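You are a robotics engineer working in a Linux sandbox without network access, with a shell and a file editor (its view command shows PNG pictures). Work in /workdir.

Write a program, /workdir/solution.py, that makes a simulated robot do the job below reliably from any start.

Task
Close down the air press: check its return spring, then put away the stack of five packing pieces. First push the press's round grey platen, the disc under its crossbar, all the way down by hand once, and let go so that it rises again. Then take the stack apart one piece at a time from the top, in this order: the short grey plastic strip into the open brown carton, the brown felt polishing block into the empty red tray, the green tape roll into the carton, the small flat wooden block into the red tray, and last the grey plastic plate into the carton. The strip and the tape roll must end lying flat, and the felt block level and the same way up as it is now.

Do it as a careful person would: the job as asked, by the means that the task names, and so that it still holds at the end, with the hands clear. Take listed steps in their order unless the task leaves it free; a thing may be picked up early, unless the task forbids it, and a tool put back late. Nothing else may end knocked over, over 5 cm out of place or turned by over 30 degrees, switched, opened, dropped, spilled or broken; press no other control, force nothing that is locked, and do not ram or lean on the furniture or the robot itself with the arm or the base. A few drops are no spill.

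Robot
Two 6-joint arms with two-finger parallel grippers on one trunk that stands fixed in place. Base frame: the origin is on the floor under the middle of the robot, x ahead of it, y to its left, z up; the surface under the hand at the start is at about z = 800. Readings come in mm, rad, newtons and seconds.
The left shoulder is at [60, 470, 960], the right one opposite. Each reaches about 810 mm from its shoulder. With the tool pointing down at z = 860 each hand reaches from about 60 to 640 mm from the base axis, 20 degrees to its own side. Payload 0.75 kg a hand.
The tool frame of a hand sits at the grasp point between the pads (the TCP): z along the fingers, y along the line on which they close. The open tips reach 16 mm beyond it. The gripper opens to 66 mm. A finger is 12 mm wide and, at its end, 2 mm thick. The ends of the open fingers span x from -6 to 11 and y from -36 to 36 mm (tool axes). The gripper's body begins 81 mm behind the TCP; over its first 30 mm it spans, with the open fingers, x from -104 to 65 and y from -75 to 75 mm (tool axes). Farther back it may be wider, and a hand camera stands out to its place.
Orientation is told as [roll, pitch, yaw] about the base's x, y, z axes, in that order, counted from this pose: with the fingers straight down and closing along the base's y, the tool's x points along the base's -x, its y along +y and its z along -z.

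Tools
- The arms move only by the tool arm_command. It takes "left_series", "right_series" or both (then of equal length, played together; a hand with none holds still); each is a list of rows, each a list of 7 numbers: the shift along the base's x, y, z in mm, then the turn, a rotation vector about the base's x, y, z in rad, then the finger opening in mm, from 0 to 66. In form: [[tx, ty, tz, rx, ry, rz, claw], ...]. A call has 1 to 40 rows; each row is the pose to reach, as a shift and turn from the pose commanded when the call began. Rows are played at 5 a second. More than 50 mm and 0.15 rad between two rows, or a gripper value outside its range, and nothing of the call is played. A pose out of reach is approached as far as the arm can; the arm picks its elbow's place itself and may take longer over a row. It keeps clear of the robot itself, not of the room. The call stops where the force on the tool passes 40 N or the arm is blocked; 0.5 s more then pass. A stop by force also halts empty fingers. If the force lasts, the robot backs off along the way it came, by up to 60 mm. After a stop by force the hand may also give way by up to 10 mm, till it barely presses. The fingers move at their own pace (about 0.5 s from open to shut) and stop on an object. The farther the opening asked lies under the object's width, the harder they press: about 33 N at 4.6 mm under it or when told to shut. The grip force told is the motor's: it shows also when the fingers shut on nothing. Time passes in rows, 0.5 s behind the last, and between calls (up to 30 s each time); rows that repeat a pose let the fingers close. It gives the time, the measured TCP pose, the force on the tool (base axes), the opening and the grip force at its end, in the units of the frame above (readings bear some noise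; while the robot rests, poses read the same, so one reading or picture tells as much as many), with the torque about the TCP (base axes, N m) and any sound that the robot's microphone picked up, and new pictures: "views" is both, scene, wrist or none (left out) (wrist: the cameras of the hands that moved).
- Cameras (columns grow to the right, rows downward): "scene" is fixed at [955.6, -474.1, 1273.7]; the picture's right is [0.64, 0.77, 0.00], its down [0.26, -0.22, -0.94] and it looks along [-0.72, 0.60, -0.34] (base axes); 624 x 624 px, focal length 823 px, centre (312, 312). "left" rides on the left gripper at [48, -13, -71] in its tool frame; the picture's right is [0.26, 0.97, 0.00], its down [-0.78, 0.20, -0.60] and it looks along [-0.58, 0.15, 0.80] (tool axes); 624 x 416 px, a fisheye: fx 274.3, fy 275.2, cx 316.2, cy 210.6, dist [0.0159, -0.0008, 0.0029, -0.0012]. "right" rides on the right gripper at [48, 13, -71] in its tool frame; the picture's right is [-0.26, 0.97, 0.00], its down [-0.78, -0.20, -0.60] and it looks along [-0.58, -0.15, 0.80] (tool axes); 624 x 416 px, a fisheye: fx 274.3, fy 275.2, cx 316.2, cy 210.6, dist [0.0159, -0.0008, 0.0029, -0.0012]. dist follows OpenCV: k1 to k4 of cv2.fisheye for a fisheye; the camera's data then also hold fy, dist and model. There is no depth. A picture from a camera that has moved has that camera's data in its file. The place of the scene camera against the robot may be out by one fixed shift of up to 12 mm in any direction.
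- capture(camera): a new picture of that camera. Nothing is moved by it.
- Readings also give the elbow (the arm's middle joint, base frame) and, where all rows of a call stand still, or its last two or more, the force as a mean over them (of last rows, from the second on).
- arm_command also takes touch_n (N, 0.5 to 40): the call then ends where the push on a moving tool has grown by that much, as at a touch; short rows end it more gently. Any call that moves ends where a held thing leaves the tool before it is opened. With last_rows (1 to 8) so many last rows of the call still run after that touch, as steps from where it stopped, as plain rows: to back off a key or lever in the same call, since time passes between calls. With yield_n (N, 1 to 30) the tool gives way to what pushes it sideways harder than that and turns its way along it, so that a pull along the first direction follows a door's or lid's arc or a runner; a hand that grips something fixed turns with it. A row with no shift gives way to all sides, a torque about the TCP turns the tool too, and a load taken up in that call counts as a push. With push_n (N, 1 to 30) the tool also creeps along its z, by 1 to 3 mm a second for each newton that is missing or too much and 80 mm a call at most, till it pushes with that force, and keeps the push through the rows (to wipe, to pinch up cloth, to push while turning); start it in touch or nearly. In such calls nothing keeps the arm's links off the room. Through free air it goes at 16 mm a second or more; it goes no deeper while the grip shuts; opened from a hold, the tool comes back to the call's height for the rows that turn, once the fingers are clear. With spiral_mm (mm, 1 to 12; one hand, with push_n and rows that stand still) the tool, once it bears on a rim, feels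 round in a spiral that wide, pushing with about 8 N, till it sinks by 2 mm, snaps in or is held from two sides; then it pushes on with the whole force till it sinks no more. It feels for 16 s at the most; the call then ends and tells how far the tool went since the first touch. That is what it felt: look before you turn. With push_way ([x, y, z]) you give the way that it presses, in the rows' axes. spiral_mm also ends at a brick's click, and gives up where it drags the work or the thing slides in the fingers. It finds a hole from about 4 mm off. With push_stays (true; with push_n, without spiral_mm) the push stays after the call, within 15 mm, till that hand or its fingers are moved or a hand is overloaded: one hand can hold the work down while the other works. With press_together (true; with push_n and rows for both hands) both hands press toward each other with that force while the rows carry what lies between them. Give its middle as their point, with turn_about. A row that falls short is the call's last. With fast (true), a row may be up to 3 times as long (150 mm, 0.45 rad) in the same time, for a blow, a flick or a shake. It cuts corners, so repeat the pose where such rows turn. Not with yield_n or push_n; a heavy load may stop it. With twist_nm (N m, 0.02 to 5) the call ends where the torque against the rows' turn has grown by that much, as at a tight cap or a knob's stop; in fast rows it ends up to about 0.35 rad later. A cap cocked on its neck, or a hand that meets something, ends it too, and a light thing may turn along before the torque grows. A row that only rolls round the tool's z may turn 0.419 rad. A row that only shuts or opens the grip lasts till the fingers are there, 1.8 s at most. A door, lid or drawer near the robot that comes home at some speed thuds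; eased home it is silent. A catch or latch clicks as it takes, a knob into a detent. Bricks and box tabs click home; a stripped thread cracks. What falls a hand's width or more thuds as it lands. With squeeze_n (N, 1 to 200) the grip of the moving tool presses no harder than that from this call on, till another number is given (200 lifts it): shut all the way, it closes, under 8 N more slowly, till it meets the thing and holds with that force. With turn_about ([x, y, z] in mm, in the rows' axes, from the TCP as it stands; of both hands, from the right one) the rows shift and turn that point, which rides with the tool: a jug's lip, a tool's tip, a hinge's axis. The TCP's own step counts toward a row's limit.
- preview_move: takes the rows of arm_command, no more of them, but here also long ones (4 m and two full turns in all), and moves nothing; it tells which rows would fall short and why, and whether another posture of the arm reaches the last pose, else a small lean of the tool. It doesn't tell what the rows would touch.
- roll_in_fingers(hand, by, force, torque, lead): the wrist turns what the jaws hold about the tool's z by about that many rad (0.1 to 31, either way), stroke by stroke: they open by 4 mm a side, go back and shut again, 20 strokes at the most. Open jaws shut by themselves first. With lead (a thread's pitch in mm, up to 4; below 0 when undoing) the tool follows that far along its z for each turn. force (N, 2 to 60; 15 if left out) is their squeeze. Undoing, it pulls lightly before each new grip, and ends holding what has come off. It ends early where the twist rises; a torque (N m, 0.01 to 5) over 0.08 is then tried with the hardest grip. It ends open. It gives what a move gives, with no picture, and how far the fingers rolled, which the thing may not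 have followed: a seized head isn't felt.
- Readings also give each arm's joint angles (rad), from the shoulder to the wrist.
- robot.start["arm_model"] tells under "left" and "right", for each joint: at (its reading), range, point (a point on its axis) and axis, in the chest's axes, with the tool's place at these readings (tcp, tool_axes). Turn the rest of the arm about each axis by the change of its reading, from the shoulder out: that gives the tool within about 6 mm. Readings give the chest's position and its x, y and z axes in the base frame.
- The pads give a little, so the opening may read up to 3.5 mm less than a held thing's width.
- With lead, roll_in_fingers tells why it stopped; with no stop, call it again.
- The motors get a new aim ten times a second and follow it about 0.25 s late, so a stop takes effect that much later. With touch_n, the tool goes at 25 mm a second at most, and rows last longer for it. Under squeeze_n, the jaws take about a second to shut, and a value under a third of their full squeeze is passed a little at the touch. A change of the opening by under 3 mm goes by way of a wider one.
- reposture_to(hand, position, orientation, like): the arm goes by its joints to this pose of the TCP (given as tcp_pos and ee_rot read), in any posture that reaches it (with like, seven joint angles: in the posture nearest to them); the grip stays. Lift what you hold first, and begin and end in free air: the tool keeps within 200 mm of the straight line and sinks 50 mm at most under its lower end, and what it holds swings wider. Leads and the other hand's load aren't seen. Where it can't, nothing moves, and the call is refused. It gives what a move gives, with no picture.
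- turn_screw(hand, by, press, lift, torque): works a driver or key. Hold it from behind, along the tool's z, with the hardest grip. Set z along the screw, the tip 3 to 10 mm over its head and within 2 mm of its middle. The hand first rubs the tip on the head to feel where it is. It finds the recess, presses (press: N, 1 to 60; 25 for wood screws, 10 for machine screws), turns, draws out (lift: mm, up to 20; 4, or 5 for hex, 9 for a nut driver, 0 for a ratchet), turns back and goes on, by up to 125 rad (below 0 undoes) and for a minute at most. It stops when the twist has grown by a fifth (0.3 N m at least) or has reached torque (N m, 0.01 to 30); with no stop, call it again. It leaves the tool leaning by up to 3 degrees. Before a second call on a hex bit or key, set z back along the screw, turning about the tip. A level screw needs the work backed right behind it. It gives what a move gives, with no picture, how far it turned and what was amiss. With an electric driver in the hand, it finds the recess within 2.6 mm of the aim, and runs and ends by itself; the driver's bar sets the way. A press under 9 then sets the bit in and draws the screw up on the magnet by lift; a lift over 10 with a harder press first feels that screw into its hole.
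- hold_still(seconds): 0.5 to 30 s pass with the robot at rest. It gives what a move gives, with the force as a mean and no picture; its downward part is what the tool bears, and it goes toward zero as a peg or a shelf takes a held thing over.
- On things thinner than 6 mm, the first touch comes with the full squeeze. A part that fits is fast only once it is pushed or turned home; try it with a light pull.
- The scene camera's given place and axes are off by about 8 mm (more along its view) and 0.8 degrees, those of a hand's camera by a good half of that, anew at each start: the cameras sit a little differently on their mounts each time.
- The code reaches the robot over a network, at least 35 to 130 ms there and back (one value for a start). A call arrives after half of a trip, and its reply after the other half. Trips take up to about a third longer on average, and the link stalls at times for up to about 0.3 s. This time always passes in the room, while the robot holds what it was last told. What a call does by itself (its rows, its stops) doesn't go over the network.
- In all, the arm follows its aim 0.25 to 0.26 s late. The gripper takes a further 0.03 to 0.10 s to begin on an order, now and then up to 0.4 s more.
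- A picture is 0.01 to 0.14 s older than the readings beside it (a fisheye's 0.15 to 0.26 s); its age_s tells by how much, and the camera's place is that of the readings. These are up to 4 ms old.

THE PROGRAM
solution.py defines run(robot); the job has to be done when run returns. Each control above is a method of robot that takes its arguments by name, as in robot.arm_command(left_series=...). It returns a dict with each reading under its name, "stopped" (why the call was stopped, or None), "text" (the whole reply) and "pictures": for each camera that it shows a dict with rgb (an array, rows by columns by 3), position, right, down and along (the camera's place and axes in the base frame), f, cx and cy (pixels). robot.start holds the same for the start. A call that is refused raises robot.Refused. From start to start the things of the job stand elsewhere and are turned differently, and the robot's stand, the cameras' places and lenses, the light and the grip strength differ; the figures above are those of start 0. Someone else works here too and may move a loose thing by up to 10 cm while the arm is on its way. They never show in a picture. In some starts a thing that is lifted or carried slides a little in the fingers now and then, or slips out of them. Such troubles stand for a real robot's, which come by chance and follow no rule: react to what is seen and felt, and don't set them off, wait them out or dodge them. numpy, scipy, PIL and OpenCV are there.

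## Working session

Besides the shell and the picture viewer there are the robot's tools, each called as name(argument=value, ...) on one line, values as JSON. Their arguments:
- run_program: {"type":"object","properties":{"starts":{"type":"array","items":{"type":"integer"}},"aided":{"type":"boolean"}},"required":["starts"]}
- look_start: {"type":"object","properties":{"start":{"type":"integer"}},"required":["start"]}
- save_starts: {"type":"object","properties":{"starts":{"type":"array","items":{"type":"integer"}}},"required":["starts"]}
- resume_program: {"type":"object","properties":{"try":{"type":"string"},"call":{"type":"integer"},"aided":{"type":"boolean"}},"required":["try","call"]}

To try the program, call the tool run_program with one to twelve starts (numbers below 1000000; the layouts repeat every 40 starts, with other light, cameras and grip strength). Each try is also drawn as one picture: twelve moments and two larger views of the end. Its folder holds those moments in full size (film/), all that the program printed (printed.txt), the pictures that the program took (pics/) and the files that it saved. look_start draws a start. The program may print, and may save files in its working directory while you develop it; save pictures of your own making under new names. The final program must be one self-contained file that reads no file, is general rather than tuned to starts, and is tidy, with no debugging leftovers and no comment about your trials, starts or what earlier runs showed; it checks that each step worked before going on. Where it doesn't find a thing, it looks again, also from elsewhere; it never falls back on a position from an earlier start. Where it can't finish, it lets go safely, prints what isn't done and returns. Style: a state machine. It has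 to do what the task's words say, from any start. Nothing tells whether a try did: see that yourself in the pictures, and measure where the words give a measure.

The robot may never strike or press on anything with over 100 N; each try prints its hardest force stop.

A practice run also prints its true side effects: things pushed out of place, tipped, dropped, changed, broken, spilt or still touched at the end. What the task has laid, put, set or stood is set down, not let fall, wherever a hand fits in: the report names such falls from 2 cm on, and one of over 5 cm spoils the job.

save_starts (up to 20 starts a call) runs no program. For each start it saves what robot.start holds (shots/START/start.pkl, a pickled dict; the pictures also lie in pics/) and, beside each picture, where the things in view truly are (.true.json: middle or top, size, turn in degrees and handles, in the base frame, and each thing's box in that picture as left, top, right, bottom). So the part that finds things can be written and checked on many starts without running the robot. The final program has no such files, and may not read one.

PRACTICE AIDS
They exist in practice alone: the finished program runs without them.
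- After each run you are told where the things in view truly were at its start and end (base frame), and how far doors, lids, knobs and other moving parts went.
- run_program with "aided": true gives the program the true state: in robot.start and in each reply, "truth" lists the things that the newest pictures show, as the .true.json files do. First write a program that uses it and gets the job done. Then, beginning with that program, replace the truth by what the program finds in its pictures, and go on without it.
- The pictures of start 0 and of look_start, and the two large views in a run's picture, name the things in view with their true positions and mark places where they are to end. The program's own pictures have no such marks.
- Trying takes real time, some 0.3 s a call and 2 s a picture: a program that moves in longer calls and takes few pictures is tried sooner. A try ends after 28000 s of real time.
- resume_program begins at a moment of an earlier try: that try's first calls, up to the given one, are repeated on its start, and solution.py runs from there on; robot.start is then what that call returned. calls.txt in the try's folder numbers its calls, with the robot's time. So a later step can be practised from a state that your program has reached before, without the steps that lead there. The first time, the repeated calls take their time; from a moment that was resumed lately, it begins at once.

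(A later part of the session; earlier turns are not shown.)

```bash
cd /workdir && cat src/d_plan.py src/z_debug.py tmp/exp6.py
```

```text
# ------------------------------------------------------------------ planning

DOWN = np.diag([-1.0, 1.0, -1.0])   # the tool pointing down, its camera looking ahead
ROOMY = 30.0                        # gaps wider than this are all alike


def pointing(yaw, tilt=0.0, heading=0.0):
    """Tool rotation: turned by yaw about the vertical, then its tips swung out toward a heading."""
    axis = np.stack([np.sin(heading), -np.cos(heading), 0 * heading], -1)
    return turn(axis * np.asarray(tilt)[..., None]) @ about(Z, yaw) @ DOWN


def least(*values):
    """A smooth minimum, so that the second worst of several margins counts as well."""
    return -1.5 * np.logaddexp.reduce(-np.array(np.broadcast_arrays(*values)) / 1.5)


def clearance(solids, poses, obstacles, level=BENCH):
    """For each pose of the moving solids: the least gap to all that stands higher than a level."""
    shape, poses = poses.shape[:-2], poses.reshape(-1, 4, 4)
    corners = place(poses, np.vstack([solid.corners for solid in solids]))
    low, high = corners.min((0, 1)) - ROOMY, corners.max((0, 1)) + ROOMY
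    height = corners[..., 2].min(1) - level
    gap, edges = np.where(height < -1, height, ROOMY), [np.zeros((1, 3))]
    for thing in obstacles:
        for solid in thing.body:
            extent = place(thing.pose, solid.corners)
            if (extent.max(0) > low).all() and (extent.min(0) < high).all() and extent[:, 2].max() > level + 2:
                gap = np.minimum(gap, solid.distance(place(inv(thing.pose), corners)).min(1))
                points = place(thing.pose, solid.points)
                edges.append(points[((points > low) & (points < high)).all(1)])
    for part in np.array_split(np.arange(len(poses)), len(poses) // 100 + 1):
        points = place(inv(poses[part]), np.vstack(edges))
        gap[part] = np.min([gap[part]] + [solid.distance(points).min(1) for solid in solids], axis=0)
    return gap.reshape(shape)


def plan_route(arm, goal, solids, obstacles):
    """Joint path to a pose, over the obstacles at the lowest height that clears them."""
    ends = np.array([arm.tool(), goal])
    wanted = min(18, clearance(solids, ends, obstacles).min() - 1)
    routes = []
    for height in np.arange(ends[:, 2, 3].min(), BENCH + 400, 15):
        path = arm.joints[None]
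        for pose in [shifted(end, Z * (height - end[2, 3])) for end in ends if end[2, 3] < height] + [goal]:
            path = np.vstack([path, arm.path_to(pose, 22, path[-1])])
        routes.append((clearance(solids, arm.tool(path), obstacles).min(), path[1:]))
        if routes[-1][0] >= wanted:
            break
    return max(routes, key=lambda route: route[0])


class Push:
    """A way to push the platen with one finger of the open hand, clear of the rest of the press.

    The elbow keeps its bend all the way: this near to full reach, its friction would read as a
    force that, on top of the spring's, trips the force stop. The numbers of a push are the
    finger's side, the spot on the platen (along and across the crossbar), the hand's swing about
    the line from the shoulder, its roll, how these two change down to the bottom, and that bend.
    """

    SPREAD = np.array([0, 3, 2, 0.15, 0.2, 0.15, 0.2, 0.08])
    LEAST_BEND = 0.42

    def __init__(self, arm, press):
        self.arm, self.press = arm, press
        guesses = grid([-1, 1], [0], [23], np.arange(-1.6, 1.6, 0.15), circle(24) - np.pi, [0], [0], [0.45, 0.7])
        self.refine(np.stack(guesses, 1), np.geomspace(1, 0.15, 14))

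    def refine(self, guesses, scales):
        def mutate(numbers, scale):
            return numbers + scale * self.SPREAD * RANDOM.normal(size=numbers.shape)

        self.numbers = evolve(guesses, lambda numbers, _: self.rate(numbers), mutate, scales, 12, 12)
        self.merit = self.rate(self.numbers[None])[0]

    def poses(self, depths, numbers=None):
        """Tool poses with the platen pushed in by these depths; at negative ones, over it."""
        numbers = self.numbers if numbers is None else numbers
        side, along, across, swing, roll, more_swing, more_roll, bend = numbers.T[..., None]
        arm, depths = self.arm, np.array(depths)
        spot = np.broadcast_arrays(along, across - 0.3 * depths.clip(max=0), PLATEN_TOP + 5 - depths)
        spot = place(self.press.pose, np.stack(spot, -1) @ about(Z, BAR_ANGLE).T)
        x, y, z = np.moveaxis(spot - place(arm.base(arm.errors), arm.shoulder), -1, 0)
        lever = place(nudged(frame(), arm.errors[Arm.HAND]), self.fingertip(side)) + arm.hand * Z
        lever = lever @ turn(arm.errors[Arm.HAND][3:])
        span, length = np.sqrt(x * x + y * y + z * z), norm(lever, axis=-1)
        stretch = abs(arm.upper + arm.fore * np.exp(1j * (bend - 0.003 * (PLATEN_STROKE - depths.clip(min=0)))))
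        kink = (span ** 2 + length ** 2 - stretch ** 2) / (2 * span * length)
        share = ramp(depths, 0, PLATEN_STROKE)
        rotation = (about(Z, np.arctan2(y, x)) @ about(Y, np.arccos(z / span))
                    @ about(Z, swing + share * more_swing) @ about(Y, np.arccos(kink.clip(-1, 1)))
                    @ about(Z, roll + share * more_roll) @ turn(np.cross(unit(lever), Z)))
        return frame(spot, rotation) @ frame(-self.fingertip(side))

    @staticmethod
    def fingertip(side):
        return TIP + np.multiply.outer(side, Y * WIDE_OPEN / 2)

    def rate(self, numbers):
        poses = self.poses([-35, -15, 0, 15, 30, 45, 58, PLATEN_STROKE], numbers)
        hand = self.arm.solids(WIDE_OPEN)
        fingers, body = (clearance(part, poses, [self.press], BENCH + 62).min(1) for part in (hand[:2], hand[2:]))
        rim = PLATEN_RADIUS - 2 - norm(numbers[:, 1:3], axis=1)
        joints, spare = self.arm.solve(poses)
        stoop = self.arm.limits[1, 1] - 0.14 - joints[:, -1, 1]     # the shoulder's aim runs well ahead
        shortfall = np.minimum([spare.min(1), rim - 6, 100 * stoop, 100 * (numbers[:, 7] - self.LEAST_BEND)], 0)
        ease = 9 + 20 * (numbers[:, 7] - self.LEAST_BEND)
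        return least(1.6 * fingers, body, 1.5 * rim, ease) + 2 * shortfall.sum(0) - 3 * norm(numbers[:, 5:7], axis=1)

    def depth(self):
        """How far the finger has the platen pushed in."""
        return PLATEN_TOP + 5 - place(inv(self.press.pose) @ self.arm.tool(), self.fingertip(self.numbers[0]))[2]

    def stroke(self, depths):
        """Push on through these depths with the shoulder at rest."""
        arm, path = self.arm, []
        variants = self.numbers + np.outer(np.linspace(-0.1, 0.3, 400), np.eye(8)[7])
        for options in arm.solve(self.poses(depths, variants))[0].swapaxes(0, 1):
            path.append(options[np.argmin(abs(options[:, 1] - arm.joints[1]))])
        outward = unit(arm.reach(arm.joints) * (1, 1, 0))
        loads = [(20 + 0.17 * depth) * Z - (5 + 0.22 * depth) * outward for depth in depths.clip(0, PLATEN_STROKE)]
        arm.lean(path, self.fingertip(self.numbers[0]), loads, (0, -0.5, 1, 0, 0, 0))

    def glide(self, depths, way):
        """Move through these depths; the spring, if it is pushed in, follows."""
        loads = [(depth > 0) * (8 + 0.13 * depth) * Z for depth in depths]
        self.arm.lean(self.arm.solve(self.poses(depths))[0], self.fingertip(self.numbers[0]), loads, (0, way, 0, 0, 0, 0))


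# ---- development only
import pickle, time, traceback
np.set_printoptions(precision=1, suppress=True, linewidth=200)
LOG = []
class Spy:
    def __init__(s, robot):
        s.r = robot; s.start = robot.start; s.Refused = robot.Refused; LOG.append(dict(robot.start, call='start'))
    def __getattr__(s, name):
        def f(**k):
            r = getattr(s.r, name)(**k); LOG.append(dict(r, call=name, args=k))
            if r['stopped'] or 'reach' in r['text']: say('STOP', (r['stopped'] or 'reach')[:90], len(k.get('left_series', k.get('right_series', ()))))
            return r
        return f
NOTES = open('notes.txt', 'w')
def say(*a): print(len(LOG) - 1, *a, file=NOTES, flush=True)
real_run = run
def run(robot):
    try: real_run(Spy(robot))
    except Exception: print(traceback.format_exc())
    finally: pickle.dump(LOG, open('log.pkl', 'wb'))
SURVEY=[(290,100,1050,0.0,0.0),(270,250,1020,0.7,0.1),(330,150,1000,1.5,0.0),(280,-30,1020,-0.8,0.1),(340,60,1010,-0.2,0.45)]
def run(robot):
    arms=[Arm(robot,'right'),Arm(robot,'left')];T={t['name']:t for t in robot.start['truth']}
    tray,carton=make_container('tray',150,130,32,'red'),make_container('carton',118,118,45,'brown')
    pieces=[make_block('strip',86,18,16,'grey'),make_felt_block(),make_tape_roll(),make_block('wooden block',43,50,8,'brown'),make_block('plate',87,51,15,'grey')]
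    press=make_press();stack,hs=make_stack(pieces);W=World(arms,[tray,carton,press,stack]+pieces)
    def go(a,pose):
        gap,path=plan_route(a,pose,a.solids(66),W.known());a.follow(path);say('go gap %.0f rows %d'%(gap,len(path)),'err',twist_between(pose,a.tool())*[1,1,1,57,57,57],(a.joints-path[-1])*1e3,a.stiction*1e3)
    def survey(a):
        V=[]
        for x,y,z,yaw,tilt in SURVEY:
            go(a,frame((x,a.side*y,z),pointing(-a.side*yaw,tilt,-a.side*.3)));V.append(a.photograph())
        say('aligned',W.align_camera(V));return V
    def park(a): go(a,frame((250,a.side*450,1100),pointing(0.)))
    def look(a):
        v=a.photograph();r=W.observe(v);say('look',{t.name:'%.2f'%np.divide(*v.evidence(t,(W.to_camera(v)@t.pose)[None]))[0] for t in r},press.pose[:3,3]);return v
    park(arms[1]);a=arms[0];V=survey(a)
    for v in V:
        if W.find([v],tray): break
    for u in V:
        if u is not v: W.observe(u)
    W.find(V,carton);W.find(V,stack)
    W.put(press,frame(np.r_[stack.pose[:2,3]+(291,-13),800]),FLAT*[2,2,0,0,0,.5]+SEATED)
    for v in V: W.observe(v,[press])
    for t in W.known(): say(t.name,t.pose[:3,3])
    K=[1,1,1,57,57,57,57,1]
    pushes=[Push(a,press) for a in arms];say([(p.merit,p.numbers*K) for p in pushes]);p=max(pushes,key=lambda p:p.merit)
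    if p.arm is not a:
        park(a);a=p.arm
        for v in survey(a): W.observe(v)
    def info():
        u=unit(a.reach(a.joints));t=unit(np.cross(Z,u));d=p.depth()
        return 'depth %.1f'%d,'off',twist_between(p.poses([d])[0],a.tool())*[1,1,1,57,57,57],'bend %.3f'%(a.joints[2]-a.crook),'lag',((a.joints-a.aim)*1e3).round(),'F',np.array([u,t,np.cross(u,t)])@a.force,'|%.0f|'%norm(a.force)
    go(a,p.poses([-35])[0]@frame(-90*Z));look(a)
    p.refine(p.numbers[None],np.geomspace(.5,.1,12));say(p.merit,p.numbers*K)
    def persist(f,*x):
        for i in range(6):
            try: return f(*x)
            except Blocked: say(*info())
    persist(a.move,p.poses([-35])[0]@frame(-8*Z),10);look(a)
    def do(f,*x):
        try: f(*x)
        except Blocked: pass
        say(*info(),'sh %.3f'%a.joints[1],LOG[-1][a.name+'_ft_torque'])
    p.refine(p.numbers[None],np.geomspace(.3,.1,12));say(p.merit,p.numbers*K)
    do(p.glide,np.arange(-30,-9,5.),1)
    do(p.glide,np.array([-7,-4,-1.]),1)
    pickle.dump((len(LOG)-1,a.name,a.errors,a.aim,a.stiction,press.pose,p.numbers),open('state.pkl','wb'))
    for i in range(9):
        d=p.depth()
        do(p.stroke,np.arange(d,max(d+9,(d+80)/2),7 if d<30 else 4))
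        if p.depth()-d<1.5 and d>55: break
    a.photograph()
    do(p.glide,np.arange(p.depth(),-36,-7),-1)
    look(a);persist(a.move,p.poses([-35])[0]@frame(-90*Z),10);look(a)
```

```bash
cd /workdir && cat runs/020_start1/notes.txt | tail -22; echo; cat runs/020_start3/notes.txt | tail -22; echo; cat tools/mkres.py; cat tools/fr2.py; cat tmp/exp10.py; cat runs/020_start1/printed.txt
```

```text
17 depth 0.3 off [ 2.8 -2.4 -0.3 -0.5 -0.2 -0. ] bend 0.265 lag [ -5.   6.  -6.  -1.   4. -11.] F [-4.9  1.   5. ] |7| sh 1.052 [-0.02, 0.01, 0.06]
18 STOP stopped in row 6 (right hand): the force on the tool passed its limit at 40 N (the reading 8
18 depth 14.4 off [ 2.7 -2.7 -1.5 -2.5 -0.4  1.5] bend 0.329 lag [ 0. 16.  8.  0.  0.  0.] F [-8.6  2.   3. ] |9| sh 1.040 [-0.03, -0.12, -0.07]
19 STOP stopped in row 4 (right hand): the force on the tool passed its limit at 40 N (the reading 7
19 depth 9.4 off [ 1.2 -1.4 -0.7 -1.1 -0.1  1.9] bend 0.354 lag [ 0. 16.  8.  0.  0.  0.] F [-12.9   1.7   3.7] |14| sh 1.018 [-0.03, -0.06, -0.04]
20 STOP stopped in row 4 (right hand): the force on the tool passed its limit at 40 N (the reading 8
20 depth 2.2 off [ 1.7 -0.8 -0.1 -0.2  0.   2.5] bend 0.369 lag [ 0. 16.  8.  0.  0.  0.] F [-19.5   0.3   5.9] |20| sh 1.000 [0.14, -0.15, 0.1]
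21 STOP stopped in row 4 (right hand): the force on the tool passed its limit at 40 N (the reading 8
21 depth -3.7 off [ 1.7 -1.7 -0.2 -0.2 -0.5  2.7] bend 0.399 lag [ 0. 16.  8.  0.  0.  0.] F [-26.3  -0.3   3.1] |27| sh 0.979 [0.11, -0.19, 0.24]
22 STOP stopped in row 4 (right hand): the force on the tool passed its limit at 40 N (the reading 8
22 depth -0.5 off [-0.8 -1.6 -0.5 -0.2 -1.1  3.2] bend 0.455 lag [ 0. 16.  8.  0.  0.  0.] F [-18.4   0.5   1.8] |18| sh 0.958 [0.09, -0.19, 0.18]
23 STOP stopped in row 5 (right hand): the force on the tool passed its limit at 40 N (the reading 8
23 depth 3.4 off [-0.8 -2.2 -0.6 -0.4 -1.2  3.3] bend 0.472 lag [ 0. 16.  8.  0.  0.  0.] F [-11.8   0.8   3. ] |12| sh 0.955 [0.08, -0.16, 0.14]
24 STOP stopped in row 5 (right hand): the force on the tool passed its limit at 40 N (the reading 8
24 depth 1.2 off [-2.  -1.6 -0.4  0.1 -1.4  4. ] bend 0.507 lag [ 0. 16.  8.  0.  0.  0.] F [-10.8   0.9   3.9] |12| sh 0.935 [0.01, -0.13, 0.01]
25 STOP stopped in row 5 (right hand): the force on the tool passed its limit at 40 N (the reading 8
25 depth 0.6 off [-1.6 -2.2 -0.1  0.8 -1.8  4.3] bend 0.537 lag [ 0. 16.  8.  0.  0.  0.] F [-15.9  -0.9   3.6] |16| sh 0.920 [0.02, -0.14, 0.13]
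26 STOP stopped in row 4 (right hand): the force on the tool passed its limit at 40 N (the reading 8
26 depth -0.3 off [-1.2 -1.9 -0.2  0.9 -2.2  4.6] bend 0.549 lag [ 0. 16.  8.  0.  0.  0.] F [-17.1   0.4   1.9] |17| sh 0.915 [0.1, -0.19, 0.18]
28 depth -28.8 off [ 0.1 -0.7 -0.  -0.   0.   0.1] bend 0.294 lag [-5. 38. 23.  1. -7.  2.] F [33.6  0.5 -6.5] |34| sh 0.995 [-0.13, 0.28, -0.26]
29 look {'press': '0.92'} [640.2 -86.2 800. ]
31 look {'press': '0.86'} [640.2 -86.2 800. ]

17 depth -0.6 off [ 4.3  0.8  0.   0.6 -1.   0.1] bend 0.178 lag [ -4.  16. -21.  -5. -13.   3.] F [-24.   -0.5   5.4] |25| sh 1.100 [0.1, -0.26, 0.15]
18 STOP stopped in row 7 (right hand): the force on the tool passed its limit at 40 N (the reading 8
18 depth 15.9 off [ 1.1 -0.5 -0.8 -1.2 -0.3  1. ] bend 0.254 lag [ 0. 17.  8.  0.  0.  0.] F [-14.   -0.7   3.4] |14| sh 1.080 [-0.04, -0.17, 0.01]
19 STOP stopped in row 4 (right hand): the force on the tool passed its limit at 40 N (the reading 7
19 depth 11.7 off [ 0.  -0.2 -0.6 -0.9 -0.3  1.5] bend 0.284 lag [ 0. 17.  8.  0.  0.  0.] F [-7.7 -1.6  1. ] |8| sh 1.059 [0.11, 0.05, 0.12]
20 STOP stopped in row 4 (right hand): the force on the tool passed its limit at 40 N (the reading 7
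20 depth 11.5 off [-0.5  0.1 -0.7 -1.  -0.4  1.8] bend 0.300 lag [ 0. 17.  8.  0.  0.  0.] F [-18.8   0.9   5.3] |20| sh 1.051 [-0.07, -0.16, -0.13]
21 STOP stopped in row 4 (right hand): the force on the tool passed its limit at 40 N (the reading 7
21 depth 6.5 off [-2.8 -0.4 -0.6 -0.8 -0.5  2.1] bend 0.347 lag [ 0. 16.  8.  0.  0.  0.] F [-13.2  -1.    2.1] |13| sh 1.021 [0.1, 0.01, 0.13]
22 STOP stopped in row 4 (right hand): the force on the tool passed its limit at 40 N (the reading 8
22 depth 0.5 off [-2.3  0.2 -0.4 -0.1 -1.1  2.4] bend 0.369 lag [ 0. 16.  8.  0.  0.  0.] F [-16.6   0.7   1.9] |17| sh 1.005 [0.08, -0.15, 0.05]
23 STOP stopped in row 4 (right hand): the force on the tool passed its limit at 40 N (the reading 8
23 depth -0.5 off [-1.9 -0.2 -0.6 -0.3 -1.4  2.6] bend 0.380 lag [ 0. 16.  8.  0.  0.  0.] F [-22.1  -1.3   0.9] |22| sh 1.000 [0.11, -0.21, 0.17]
24 STOP stopped in row 4 (right hand): the force on the tool passed its limit at 40 N (the reading 8
24 depth 1.8 off [-4.3 -0.5 -1.  -0.8 -1.7  2.9] bend 0.422 lag [ 0. 16.  8.  0.  0.  0.] F [-14.2  -1.5   3.2] |15| sh 0.983 [-0.01, -0.19, 0.06]
25 STOP stopped in row 4 (right hand): the force on the tool passed its limit at 40 N (the reading 8
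25 depth -0.4 off [-4.1 -1.5 -0.5  0.2 -2.   3.2] bend 0.458 lag [ 0. 16.  8.  0.  0.  0.] F [-13.9   0.3   2.7] |14| sh 0.963 [-0.03, -0.2, 0.04]
26 STOP stopped in row 4 (right hand): the force on the tool passed its limit at 40 N (the reading 8
26 depth -0.2 off [-4.1 -1.6 -0.6  0.4 -2.5  3.7] bend 0.488 lag [ 0. 16.  8.  0.  0.  0.] F [-15.7  -1.6   1.1] |16| sh 0.951 [0.03, -0.23, 0.14]
28 depth -44.5 off [ 2.5 -2.8  0.1 -0.1  0.3 -0.4] bend 0.157 lag [ -1.  49. -42.  15.  27. -22.] F [17.   0.4 -2.6] |17| sh 1.044 [-0.11, 0.29, -0.13]
29 look {'press': '0.92'} [700.6 -97.1 800. ]
31 look {'press': '0.87'} [700.6 -97.1 800. ]

import sys,pickle,glob,numpy as np
run,f=sys.argv[1:3]
S=pickle.load(open(f'/workdir/runs/{run}/log.pkl','rb'))[0]
S={k:v for k,v in S.items() if k not in('text','truth')}
S['pictures']={c:{k:(np.asarray(v).tolist()) for k,v in p.items() if k!='rgb'} for c,p in S['pictures'].items()}
src=''.join(open(f).read() for f in sorted(glob.glob('/workdir/src/[a-d]_*.py')))
src+=f'''
array=np.array
S0={S!r}
for p in S0['pictures'].values(): p['rgb']=np.zeros((416,624,3),'u1')
def mkarm(robot,h='right'):
    now=robot.start;robot.start=S0;a=Arm(robot,h);robot.start=now;a.read(now);return a
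def info(a):
    P=a.forward(a.joints);u=unit(place(P,-a.hand*Z)-a.shoulder);t=unit(np.cross(Z,u))
    return 'q',(a.joints*1e3).round().astype(int),P[:3,3],'Fr,t,p',np.array([u,t,np.cross(u,t)])@a.force,'|%.0f|'%norm(a.force)
'''+open(f).read()+open('/workdir/src/z_debug.py').read()
open('/workdir/solution.py','w').write(src)
exec(open('/workdir/tools/dev.py').read())
np.set_printoptions(precision=2)
L0=pickle.load(open(f'runs/015_start1/log.pkl','rb'));L=pickle.load(open(f'runs/016_start1/log.pkl','rb'));h='right'
a=Arm(types.SimpleNamespace(start=L0[0]),h)
cmd=np.cumsum([0]*3+[2]*8+[-2]*12+[2]*5+[0]*62);Y_=[];F=[]
for i,r in enumerate(L[1:]):
    a.read(r);W=frame(-a.hand*Z);q=a.joints;J=twist_between(a.forward(q)@W,a.forward(q+1e-5*np.eye(6))@W)/1e-5;t=J[:,:3]@a.force/1e3
    y=q[2]*1e3-t[2]/.215-cmd[i];A=np.array(r['chest axes'])
    f=np.r_[r['chest position'],A[0,1]*1e3,A[0,2]*1e3,A[1,2]*1e3,r['left_tcp_pos']];Y_.append(y);F.append(f)
    if 0: print(i,'%.1f'%y,f,t[:3],'%.2f'%(r['time']-L[i]['time']))
from scipy.ndimage import gaussian_filter1d as g
Y_=np.array(Y_);e=Y_-g(Y_,5,mode='nearest');print(e.std())
R=np.array([r['args'][h+'_series'][-1][:6] for r in L[1:]]);C=np.cumsum(R,0)*[1,1,1,200,200,200]
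fs=np.linspace(.15,4,4000)
for j in range(6):
    p=abs(np.exp(2j*np.pi*fs[:,None]*C[:,j])@e)**2*2/len(e)/(e@e);print(j,'period %.3f R2 %.2f'%(1/fs[p.argmax()],p.max()))
print(np.array([r[h+'_joint angles'] for r in L[1:42]])[:,[0,1,3,4,5,6]].T*1e3)
print(R[[3,30,45]]*[1,1,1,1e3,1e3,1e3])

def run(robot):
    a=mkarm(robot);say(*info(a),robot.start['time'])
    r=robot.arm_command(right_series=[[-25.46613718155375, -25.544034501831714, -143.53737547558657, -0.01835815262323413, 0.2768410981823523, -0.059830727007407034, 66.0]]*2,fast=True);a.read(r);say(*info(a),r['time'],r['stopped'])
    for i in range(4):
        r=robot.hold_still(seconds=.5);a.read(r);say(*info(a),r['time'])
```

View /workdir/start0/pics/000_scene.png

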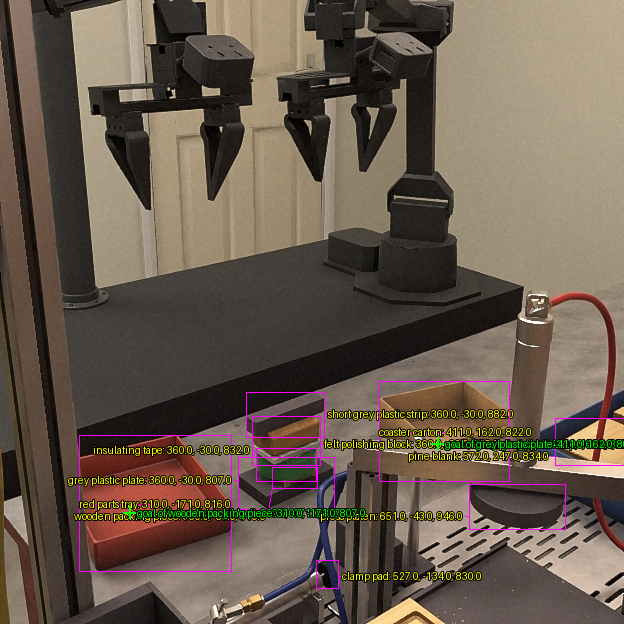

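```bash
cd /workdir && ls runs/020_start1 runs/020_start1/film runs/014_start9; cat runs/014_start9/notes.txt | cut -c1-200 | tail -75
```

```text
runs/014_start9:
calls.txt
film
film.png
log.pkl
notes.txt
pics
printed.txt
solution.py

runs/020_start1:
calls.txt
film
film.png
log.pkl
notes.txt
pics
printed.txt
solution.py
state.pkl

runs/020_start1/film:
00_0s.png
01_7s.png
02_12s.png
03_23s.png
04_55s.png
05_61s.png
06_61s.png
07_67s.png
08_72s.png
09_77s.png
10_85s.png
11_86s.png
51 depth 8.9 off [ 0.6 -0.9  0.2  0.8 -0.5 -0.3] bend 0.411 lag [ 0. 16.  8.  0.  0.  0.] F [-22.9   0.1  28.8] |37|
52 depth 6.4 off [-4.8 -2.3  1.7  2.4  1.2 -1. ] bend 0.437 lag [  -7. -123.  -17.  -41.  -24.   -0.] F [27.6 -3.3  3.9] |28|
53 depth 2.0 off [ 1.1 -0.7  0.   0.8 -0.9 -0.1] bend 0.421 lag [ -2.  -1. -14.  -5.  12.  15.] F [-23.3   3.3  11.5] |26|
54 depth 1.3 off [ 0.9 -1.2 -0.3 -0.1 -0.7  0.5] bend 0.413 lag [ -1. -27. -20. -30.  -6. -10.] F [-19.9  -2.5  11.7] |23|
55 depth 1.7 off [ 0.8 -1.3 -0.3 -0.1 -0.6  0.5] bend 0.414 lag [ -1. -31. -11. -31. -12. -10.] F [12.1 -0.9 12. ] |17|
56 depth 1.8 off [ 0.8 -1.2 -0.3 -0.1 -0.7  0.7] bend 0.421 lag [ -1. -35.  -5. -33. -16. -10.] F [34.   1.3 13.4] |37|
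57 depth 2.3 off [ 0.9 -1.2 -0.3  0.1 -0.9  0.5] bend 0.427 lag [ -1. -39.  -9. -39. -19.  -7.] F [ 9.3 -1.8 15.3] |18|
58 depth 2.3 off [ 0.9 -1.2 -0.3  0.1 -0.9  0.5] bend 0.427 lag [ -1. -44. -18. -44. -17.  -9.] F [ 2.1  0.7 16.9] |17|
59 depth 2.3 off [ 0.9 -1.2 -0.3  0.2 -0.9  0.4] bend 0.427 lag [ -1. -50. -21. -49. -19.  -8.] F [-7.7 -1.4 18.8] |20|
60 STOP stopped in row 3 (right hand): the force on the tool passed its limit at 40 N (the readings are from after the stop); the commanded pose is now the measured one ['stops so far: 3, the hardest 
60 depth 0.6 off [ 0.9 -0.8 -0.5 -0.1 -1.   0.8] bend 0.432 lag [ 0. 16.  8.  0.  0.  0.] F [36.5  0.6 18.3] |41|
61 depth -1.6 off [-1.2 -1.4  0.8  1.4  0.1 -0.4] bend 0.421 lag [ -2. -59. -35. -28.  -3.  -6.] F [-4.6 -2.6  2.1] |6|
62 depth -1.3 off [-0.7 -0.6  0.   0.6 -0.8  0. ] bend 0.432 lag [-0. -2. 15. -5. -1. 17.] F [7.1 2.4 5.1] |9|
63 depth -1.2 off [-0.9 -0.8  0.   0.5 -0.7 -0. ] bend 0.432 lag [ 5. -7.  0. -9.  9. 14.] F [-8.9  0.4  7. ] |11|
64 depth -1.0 off [-0.3  0.  -0.1  0.5 -0.9  0.3] bend 0.430 lag [  5. -12.  -5. -15.   3.   8.] F [-21.2   1.5  10.2] |24|
65 depth -1.2 off [ 0.4 -1.4 -0.2  0.4 -0.9  0.2] bend 0.434 lag [  3. -28.  -5. -28.  -8.   4.] F [27.2  0.2 11.1] |29|
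66 depth -1.9 off [-0.2 -0.6 -0.2  0.3 -0.9  0.4] bend 0.432 lag [  3. -29. -13. -30.  -3.   0.] F [-16.9  -1.1  12.4] |21|
67 depth -1.2 off [-0.  -1.7 -0.2  0.4 -1.   0.4] bend 0.448 lag [  3. -41.   3. -36. -15.   4.] F [31.   1.4 14.9] |34|
68 depth -0.8 off [-0.1 -0.8  0.1  0.8 -0.9  0.2] bend 0.444 lag [  1. -41. -22. -37.  -4.   3.] F [-11.4   0.7  17.2] |21|
69 depth -0.8 off [-0.1 -0.8  0.1  0.8 -0.9  0.2] bend 0.444 lag [  1. -52. -22. -45. -13.   1.] F [-15.6  -0.8  18.1] |24|
70 depth -1.5 off [ 0.2 -1.   0.1  0.8 -1.   0.1] bend 0.442 lag [  1. -56. -26. -48. -13.   0.] F [-0.1 -0.3 20.6] |21|
71 depth 0.6 off [-0.7 -0.5  0.2  0.8 -0.6  0.4] bend 0.439 lag [ -0. -62. -31. -47. -15. -12.] F [-0.5 -0.1 21.2] |21|
72 depth 0.6 off [-0.7 -0.5  0.2  0.8 -0.6  0.4] bend 0.439 lag [ -1. -69. -29. -45. -14. -11.] F [ 0.2  0.4 24.8] |25|
73 depth 5.4 off [-0.1 -1.2  0.1  0.8 -0.7  0.5] bend 0.446 lag [ -3. -78. -29. -56. -25. -15.] F [15.  -1.1 24. ] |28|
74 depth 6.8 off [-0.1 -1.3  0.1  0.7 -0.7  0.4] bend 0.444 lag [ -3. -76. -36. -56. -17. -15.] F [-13.8  -1.1  25.1] |29|
75 depth 11.0 off [-0.1 -1.6  0.2  0.9 -0.6  0.4] bend 0.446 lag [ -5. -79. -34. -55. -20. -17.] F [ 8.2  0.6 26.3] |28|
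76 depth 14.3 off [-0.2 -1.6  0.2  0.8 -0.6  0.4] bend 0.446 lag [ -5. -83. -38. -58. -19. -17.] F [ 9.4 -1.5 27.2] |29|
77 depth 20.0 off [-0.1 -1.4  0.   0.6 -0.8  0.5] bend 0.446 lag [ -5. -82. -40. -62. -20. -19.] F [-7.2 -1.8 27. ] |28|
78 depth 22.8 off [-0.2 -1.8  0.1  0.6 -0.5  0.6] bend 0.446 lag [ -5. -86. -39. -62. -18. -24.] F [ 2.3 -0.5 27.3] |27|
79 depth 27.2 off [-0.4 -1.5  0.1  0.6 -0.6  0.7] bend 0.451 lag [ -5. -87. -35. -59. -22. -26.] F [23.3 -1.  29.1] |37|
80 depth 31.3 off [-0.3 -1.3  0.   0.5 -0.7  0.7] bend 0.448 lag [ -4. -89. -46. -66. -19. -28.] F [-15.6  -1.4  28.5] |32|
81 depth 35.9 off [-0.5 -1.8  0.   0.5 -0.7  0.7] bend 0.453 lag [ -4. -90. -37. -67. -21. -25.] F [ 2.5 -0.5 28.8] |29|
82 depth 39.4 off [-0.7 -1.6 -0.1  0.5 -0.8  0.8] bend 0.460 lag [ -3. -94. -35. -69. -22. -25.] F [22.7 -0.1 30.6] |38|
83 depth 44.6 off [-0.7 -1.1  0.2  1.  -0.7  0.7] bend 0.463 lag [ -3. -97. -42. -67. -24. -26.] F [ 5.9 -0.1 31.9] |32|
84 depth 47.7 off [ 0.2 -1.7  0.3  1.2 -0.9  0.5] bend 0.463 lag [  -6. -103.  -47.  -70.  -24.  -21.] F [-2.1 -1.8 32. ] |32|
85 depth 50.8 off [-0.5 -1.6  0.3  1.2 -0.8  0.5] bend 0.467 lag [  -6. -106.  -44.  -69.  -26.  -19.] F [16.3 -1.1 31.9] |36|
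86 depth 54.4 off [-0.5 -0.9  0.4  1.3 -0.9  0.6] bend 0.468 lag [  -5. -103.  -46.  -67.  -24.  -19.] F [20.9 -0.5 33.2] |39|
88 STOP stopped in row 2 (right hand): the force on the tool passed its limit at 40 N (the readings are from after the stop); the commanded pose is now the measured one ['stops so far: 4, the hardest 
88 depth 53.2 off [-0.4 -0.6  0.   0.8 -1.   0.8] bend 0.463 lag [ 0. 16.  8.  0.  0.  0.] F [-13.2   1.1   4.2] |14|
89 depth 37.7 off [ 0.3  0.1  0.   0.8 -1.1  1.2] bend 0.461 lag [-1. -6.  3. -1. -3. -1.] F [ 5.9 -0.3  5.2] |8|
90 depth 29.0 off [ 0.3  0.4 -0.2  0.5 -1.2  1.3] bend 0.460 lag [-2.  1.  2. -2. -8. -6.] F [ 9.  -1.2  3.7] |10|
91 depth 19.8 off [ 0.4  0.7 -0.1  0.8 -1.4  1. ] bend 0.458 lag [ 1.  6.  4. -6. -9.  3.] F [18.6  0.1  2.6] |19|
92 depth 11.3 off [ 0.4  0.6 -0.   0.9 -1.2  1.1] bend 0.460 lag [ -0.   7.   9.  -3. -13.   2.] F [10.5  0.7  1.7] |11|
93 depth 3.8 off [ 1.1  0.7 -0.2  0.7 -1.5  1.1] bend 0.456 lag [ -1.  16.   4.  -4. -11.   1.] F [ 0.4 -0.4  0.8] |1|
94 depth -0.6 off [ 1.1  1.1 -0.1  0.8 -1.3  0.9] bend 0.444 lag [-2. 27. -2. -4. -6.  2.] F [ 2.2 -0.2 -1.4] |3|
95 depth -1.8 off [-2.4  3.7  0.2  0.9 -0.7  0.9] bend 0.435 lag [ 1. 35.  4.  5. -2.  1.] F [-11.6  -1.   -4.8] |13|
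96 depth -4.4 off [ 0.9 -0.4  0.1  0.8 -0.9  0.6] bend 0.437 lag [ -1.  40.  20.   5. -12.   4.] F [20.6  0.5 -7.7] |22|
97 depth -14.1 off [ 2.3  0.6  0.2  1.  -0.9  0.8] bend 0.423 lag [-4. 47.  8.  8. -8. -2.] F [-5.3 -0.7 -7.5] |9|
98 depth -23.8 off [ 1.3 -0.5  0.2  0.7 -0.4  0.5] bend 0.411 lag [-4. 44. 10. 11. -2. -5.] F [-5.9 -0.5 -7.9] |10|
99 depth -37.5 off [ 0.8 -1.7  0.2  0.6 -0.2  0.2] bend 0.409 lag [-2. 34. 20.  8. -3. -3.] F [22.4 -0.4 -6.8] |23|
100 look {'press': '0.89'} [ 656.4 -144.1  800. ]
102 look {'tray': '0.98', 'press': '0.87', 'stack': '0.70'} [ 656.4 -144.1  800. ]
103 go gap 30 rows 20 err [-2.3 -1.9  3.5 -1.5  0.8 -0.2] [  5.1   2.3 -23.5 -16.4  48.6  10.6] [ 2.8 14.6  8.1  3.1  4.   1. ]
108 probe -30 [-32.    1.1  -0.4] [-15.6 -11.8  -2.5]
109 probe -20 [-18.8  -0.6   1.4] [-17.2 -13.1  -1.5]
110 probe -10 [-9.1 -1.1  0.3] [-17.1 -11.5  -2.5]
111 STOP stopped in row 5 (right hand): the force on the tool passed its limit at 41 N (the readings are from after the stop); the commanded pose is now the measured one ['stops so far: 5, the hardest
111 probe 0 [-9.1  0.2 -0.6] [-1.2 -0.1  0.9]
112 STOP stopped in row 5 (right hand): the force on the tool passed its limit at 40 N (the readings are from after the stop); the commanded pose is now the measured one ['stops so far: 6, the hardest
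112 probe 10 [-7.7 -0.1 -0.6] [8.2 7.2 6.4]
113 STOP stopped in row 5 (right hand): the force on the tool passed its limit at 40 N (the readings are from after the stop); the commanded pose is now the measured one ['stops so far: 7, the hardest
113 probe 20 [-7.3  1.1 -1.6] [4.3 3.8 5.9]
114 STOP stopped in row 5 (right hand): the force on the tool passed its limit at 40 N (the readings are from after the stop); the commanded pose is now the measured one ['stops so far: 8, the hardest
114 probe 30 [-8.1  1.8 -2.8] [8.6 6.  8.3]
118 go gap 24 rows 3 err [ 0.6 -0.   3.7  0.4 -0.1 -0.3] [-1.9 -4.4 -4.2  4.4  2.7  2.6] [ 2.9 17.1  6.8  3.7  3.5  1.3]
126 probe -30 [-30.9  -0.9  -2. ] [-11.2  -6.3  -0.2]
127 probe -20 [-21.8  -0.2  -1.1] [-16.3  -8.7  -1.6]
128 probe -10 [-10.1   1.1  -1.3] [-17.   -9.1  -2.3]
129 probe 0 [-6.1  0.8 -1.6] [-31.7 -15.2   1.9]
130 STOP stopped in row 4 (right hand): the force on the tool passed its limit at 40 N (the readings are from after the stop); the commanded pose is now the measured one ['stops so far: 9, the hardest
130 probe 10 [-6.7  0.7 -1.8] [4.9 3.5 7.5]
131 STOP stopped in row 5 (right hand): the force on the tool passed its limit at 40 N (the readings are from after the stop); the commanded pose is now the measured one ['stops so far: 10, the hardes
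131 probe 20 [-6.5  0.3 -1.4] [-0.5  0.2  4.7]
132 STOP stopped in row 5 (right hand): the force on the tool passed its limit at 40 N (the readings are from after the stop); the commanded pose is now the measured one ['stops so far: 11, the hardes
132 probe 30 [-7.   0.8 -1.3] [6.8 3.9 8. ]
```

```bash
cd /workdir && cat tmp/exp7.py tmp/exp8.py tmp/exp9.py; cat tools/dev.py tools/t9.py tools/ed.py; cat tmp/o0.6; head -c 1500 runs/020_start1/notes.txt
```

```text
def run(robot):
    a=mkarm(robot);pt=np.zeros(3)
    a.aim=a.bearing(a.joints,pt,0,a.force)
    def tau():
        W=frame(-a.hand*Z);q=a.joints;J=twist_between(a.forward(q)@W,a.forward(q+1e-5*np.eye(6))@W)/1e-5;return (J[:,:3]@a.force/1e3)[:3]
    def series(name,dq,n):
        out=[]
        for i in range(n):
            r=a.play([a.aim+np.array(dq)*1e-3],rest=0);t=tau();out.append('%d:%.1f'%(a.joints[2]*1e3,a.joints[2]*1e3-t[2]/.215))
        say(name,' '.join(out),'|',*info(a))
    series('still',[0]*6,3)
    series('elbow+2',[0,0,2,0,0,0],8)
    series('elbow-2',[0,0,-2,0,0,0],12)
    series('elbow+2',[0,0,2,0,0,0],5)
    series('sh-1',[0,-1,0,0,0,0],12)
    series('sh-3',[0,-3,0,0,0,0],10)
    series('sh+7',[0,7,0,0,0,0],5)
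    series('sh-7',[0,-7,0,0,0,0],5)
    series('pitch+6',[0,0,0,0,6,0],6)
    series('pitch-6',[0,0,0,0,-6,0],6)
    series('swiv+6',[0,0,0,6,0,0],5)
    series('swiv-6',[0,0,0,-6,0,0],5)
    series('waist+4',[4,0,0,0,0,0],4)
    series('waist-4',[-4,0,0,0,0,0],4)
def run(robot):
    a=mkarm(robot)
    def tau():
        W=frame(-a.hand*Z);q=a.joints;J=twist_between(a.forward(q)@W,a.forward(q+1e-5*np.eye(6))@W)/1e-5;return (J[:,:3]@a.force/1e3)[:3]
    def up():
        u=unit(a.reach(a.joints));return unit(Z-u[2]*u)
    def series(name,f,n,**k):
        out=[]
        for i in range(n):
            if 'push_n' in k: k['push_way']=up().tolist()
            r=robot.arm_command(right_series=[list(map(float,f()))+[66]],**k);a.read(r);t=tau();out.append('%d:%.1f'%(a.joints[2]*1e3,a.joints[2]*1e3-t[2]/.215))
        say(name,' '.join(out),'|',*info(a),r['time']);return r
    for s in(.008,.04,.09,.19,.29,.45): series('shift %g'%s,lambda:np.r_[s*up(),0,0,0],6)
    for s in(.0004,.0009,.0019,.004,.009): series('roll %g'%s,lambda:np.r_[0,0,0,s*a.forward(a.joints)[:3,2]],6)
    r=series('push',lambda:np.zeros(6),10,push_n=1);say(r['text'][-400:])
def run(robot):
    a=mkarm(robot)
    def tau():
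        W=frame(-a.hand*Z);q=a.joints;J=twist_between(a.forward(q)@W,a.forward(q+1e-5*np.eye(6))@W)/1e-5;return (J[:,:3]@a.force/1e3)[:3]
    def up():
        u=unit(a.reach(a.joints));return unit(Z-u[2]*u)
    def st(): return '%d:%.1f'%(a.joints[2]*1e3,a.joints[2]*1e3-tau()[2]/.215)
    eul=lambda P:Rotation.from_matrix(P[:3,:3]@DOWN.T).as_euler('xyz')
    say(eul(a.forward(a.joints))*1e3,robot.start['right_ee_rot'])
    q=a.joints.copy()
    for name,dq in(('up',[0,-6,0,0,0,0]),('down',[0,6,0,0,0,0])):
        out=[]
        for i in range(10):
            q=q+np.array(dq)*1e-3;P=a.forward(q)
            try: r=robot.reposture_to(hand='right',position=P[:3,3].tolist(),orientation=eul(P).tolist(),like=np.insert(q,2,0).tolist())
            except robot.Refused as e: say('refused',e);break
            a.read(r);out.append(st()+'/%d/%.1fs'%((a.joints[1]-q[1])*1e3,r['time']))
        say(name,' '.join(out),'|',*info(a))
    say([l for l in r['text'].split('\n') if not l.startswith(('left','right','chest'))])
    out=[]
    for i in range(10):
        r=robot.arm_command(right_series=[[0,0,0,0,0,0,66]]*3,push_n=8,push_way=up().tolist());a.read(r);out.append(st()+'/%d/%.1fs'%(a.joints[1]*1e3,r['time']))
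    say('push',' '.join(out),'|',*info(a));say([l for l in r['text'].split('\n') if not l.startswith(('left','right','chest'))])
import sys,glob,pickle,time,types; sys.path.insert(0,'/workdir/tools')
from common import truth,start
exec(compile(''.join(open(f).read() for f in sorted(glob.glob('/workdir/src/[a-y]_*.py'))),'sol','exec'))
np.set_printoptions(precision=1,suppress=True,linewidth=200)
NAMES={'strip':'short grey plastic strip','felt block':'felt polishing block','tape roll':'insulating tape','wooden block':'wooden packing piece','plate':'grey plastic plate','carton':'coaster carton','tray':'red parts tray','press':'press platen'}
def truepose(t):
    if 'yaw' not in t: return frame(t['centre'][:2]+[800])
    return frame(t['centre'][:2]+[np.mean(t['foot_top_z'])],about(Z,np.radians(t['yaw'])))
def overlay(world,view,rgb,things=None,k=2,gamma=.8):
    im=cv2.resize((255*(rgb/255.)**gamma).astype('u1'),None,fx=k,fy=k,interpolation=cv2.INTER_CUBIC)
    for t in things or list(view.cover):
        if t.pose is None: continue
        for so in t.looks:
            for u in (view.outline(t,so,(world.to_camera(view,t.holder)@t.pose)[None])[2]+.5)*k-.5: cv2.circle(im,(int(u[0]*16),int(u[1]*16)),14,(0,255,255),-1,cv2.LINE_AA,4)
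    return im
def sheet(tiles,cols,path='/workdir/tmp/a.png'):
    tiles=list(tiles)+[tiles[0]*0]*(-len(tiles)%cols)
    cv2.imwrite(path,np.vstack([np.hstack(tiles[i:i+cols]) for i in range(0,len(tiles),cols)])[...,::-1])
exec(open('/workdir/tools/dev.py').read())
for hnd,xy in [('left',(651,-43)),('right',(651,-43)),('left',(651,-93)),('right',(651,-93)),('right',(651,-143)),('right',(701,-143)),('right',(701,-93)),('right',(751,-193))]:
    a=Arm(types.SimpleNamespace(start=start(0)),hnd);press=make_press();press.pose=frame(xy+(800,));t0=time.time()
    if len(sys.argv)>1: press.body=[b for i,b in enumerate(press.body) if str(i) not in sys.argv[1:]]
    p=Push(a,press);P=p.poses([0,35,70]);z=P[:,:3,2]
    w=sorted((round(clearance([h],P,[types.SimpleNamespace(pose=press.pose,body=[b])],862).min(),1),i,j) for i,h in enumerate(a.solids(66)) for j,b in enumerate(press.body))[:4]
    print(hnd,xy,'%.1f'%p.merit,p.numbers[:3],np.degrees(p.numbers[3:]).round(),'tilt',np.degrees(np.arccos(-z[::2,2])).round(),'head',np.degrees(np.arctan2(z[::2,1],z[::2,0])).round(),[tuple(map(float,x)) for x in w],'%.0fs'%(time.time()-t0),flush=True)
def sub(name,*pairs):
    import glob
    f=glob.glob(f'/workdir/src/{name}_*.py')[0];s=open(f).read()
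    for a,b in zip(pairs[::2],pairs[1::2]):
        assert s.count(a)==1,(s.count(a),a);s=s.replace(a,b)
    open(f,'w').write(s)
def cut(name,a,b,new):
    import glob
    f=glob.glob(f'/workdir/src/{name}_*.py')[0];s=open(f).read();assert s.count(a)==1,(s.count(a),a);i=s.index(a);j=s.index(b,i) if b else len(s)
    open(f,'w').write(s[:i]+new+s[j:])
7.4 left (651, -43) 8.3 [-1.  -6.9 20.9] [   4. -170.  -32.  -26.   35.] tilt [58. 67.] head [-49. -63.] [(8.5, 1.0, 0.0), (8.7, 0.0, 0.0), (9.7, 1.0, 5.0), (11.6, 3.0, 5.0)] 7s
-4.4 right (651, -43) -3.9 [-1.  -7.3 23.3] [-42.  37.   5.   3.  34.] tilt [59. 53.] head [16. 18.] [(-3.3, 4.0, 1.0), (-3.2, 4.0, 5.0), (-3.1, 4.0, 0.0), (0.1, 0.0, 0.0)] 8s
-18.6 left (651, -93) -17.6 [ 1.  -1.9 29.7] [-22.  -7.   2. -13.  34.] tilt [80. 79.] head [-56. -54.] [(-1.7, 7.0, 11.0), (-1.5, 0.0, 5.0), (-1.4, 1.0, 0.0), (-1.4, 1.0, 1.0)] 6s
6.3 right (651, -93) 6.8 [-1.   4.2 23.8] [-40.  35.   1.  -1.  34.] tilt [54. 49.] head [10. 10.] [(6.7, 0.0, 0.0), (7.4, 4.0, 5.0), (7.8, 4.0, 0.0), (7.8, 6.0, 5.0)] 8s
11.6 right (651, -143) 11.9 [-1.   1.6 20.4] [-54.  31.  12.   1.  39.] tilt [58. 46.] head [-8. -2.] [(9.8, 0.0, 0.0), (10.6, 0.0, 4.0), (13.1, 2.0, 5.0), (13.1, 7.0, 9.0)] 8s
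4.2 right (701, -143) 5.0 [-1.   1.6 24.3] [-34.  26.   1.   1.  34.] tilt [53. 49.] head [12. 12.] [(5.3, 0.0, 0.0), (5.3, 4.0, 5.0), (5.8, 4.0, 0.0), (5.8, 6.0, 5.0)] 8s
-5.3 right (701, -93) -4.7 [ -1.  -12.3  21.2] [-38.  44.   2.  -1.  34.] tilt [60. 55.] head [14. 15.] [(-4.0, 4.0, 5.0), (-3.6, 4.0, 1.0), (-1.6, 4.0, 0.0), (0.1, 2.0, 6.0)] 7s
-0.9 right (751, -193) -0.6 [-1.  -1.7 24.4] [-41.  34.  14.   2.  34.] tilt [61. 54.] head [ 7. 15.] [(0.4, 4.0, 5.0), (0.5, 4.0, 0.0), (3.8, 0.0, 0.0), (4.4, 4.0, 1.0)] 7s
1 go gap 30 rows 17 err [-2.   1.2  0.4 -0.1  0.3 -0. ] [-8.4 -3.2  0.7  3.   7.9 -8.4] [ 1.7 16.8  8.9  3.   2.6  0.9]
2 go gap 30 rows 6 err [ 1.  -0.1 -2.3 -0.1  0.2  0.1] [-2.9  3.7  2.4  2.  -2.7 -3.9] [ 2.2 16.7  9.2  2.9  2.8  1.1]
4 go gap 30 rows 10 err [-0.8 -0.3 -1.3 -0.2  0.2 -0.2] [ 2.   1.8  2.3 -0.8  1.7  5.4] [ 2.5 17.   8.8  2.7  2.9  1.3]
6 go gap 30 rows 9 err [ 1.1  0.7  1.   0.2  0.2 -0.3] [-3.3  3.4 -8.1  5.   4.1  1.7] [ 2.8 16.5  7.7  2.3  2.4  1.3]
8 go gap 30 rows 30 err [-2.4  0.6 -1.9 -0.4 -0.3  0.7] [ 7.2 -2.3 11.2 -7.4 -5.4 -6.3] [ 2.8 16.5  8.1  1.8  2.6  1.4]
10 go gap 30 rows 10 err [-0.2  0.5 -4.  -0.4  0.4 -0.3] [ 0.6  9.9 -3.5  1.7  5.1  3.6] [ 2.9 18.   8.6  2.   3.1  1.6]
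11 aligned True
11 tray [ 284.7 -245.8  816. ]
11 carton [335.1 112.7 822.5]
11 press [640.1 -86.3 800. ]
11 stack [349.  -74.5 845. ]
11 [(np.float64(8.90321974209131), array([ -1. ,   0.3,  21.9, -46. ,  36.9,   5.2,  -1.4,   0.5])), (np.float64(5.6931108236781895), array([ -1. ,   4. ,  23.9,  50.2,  31.8, -21.4,   3.1,   0.6]))]
12 go gap 30 rows 10 err [ 0.6 -1.7 -1.2  0.2  0.8  0.4] [ -7.1  -7.3   9.2  20.6  -8.3 -13.5] [ 2.9 19.1 10.   2.   3.5  1.6]
13 look {'press': '0.85'} [640.2 -86.2 800. ]
13 8.839141800017222 [ -1.    1.3  21.3 -47.1  36.1   6.2  -0.1   0.5]
15 look {'press': '0.87'} [640.2 -86.2 800. ]
15 8.816185135396957 [ -1.    2.8  22.1 -45.7  34.9   4.9   1.3   0.5]
16 depth -6.8 off [ 0.4  0.8 -0.2 -0.2 -0.2  0.2] bend 0.273 lag [-1.  4.  2. -2. -1.
```

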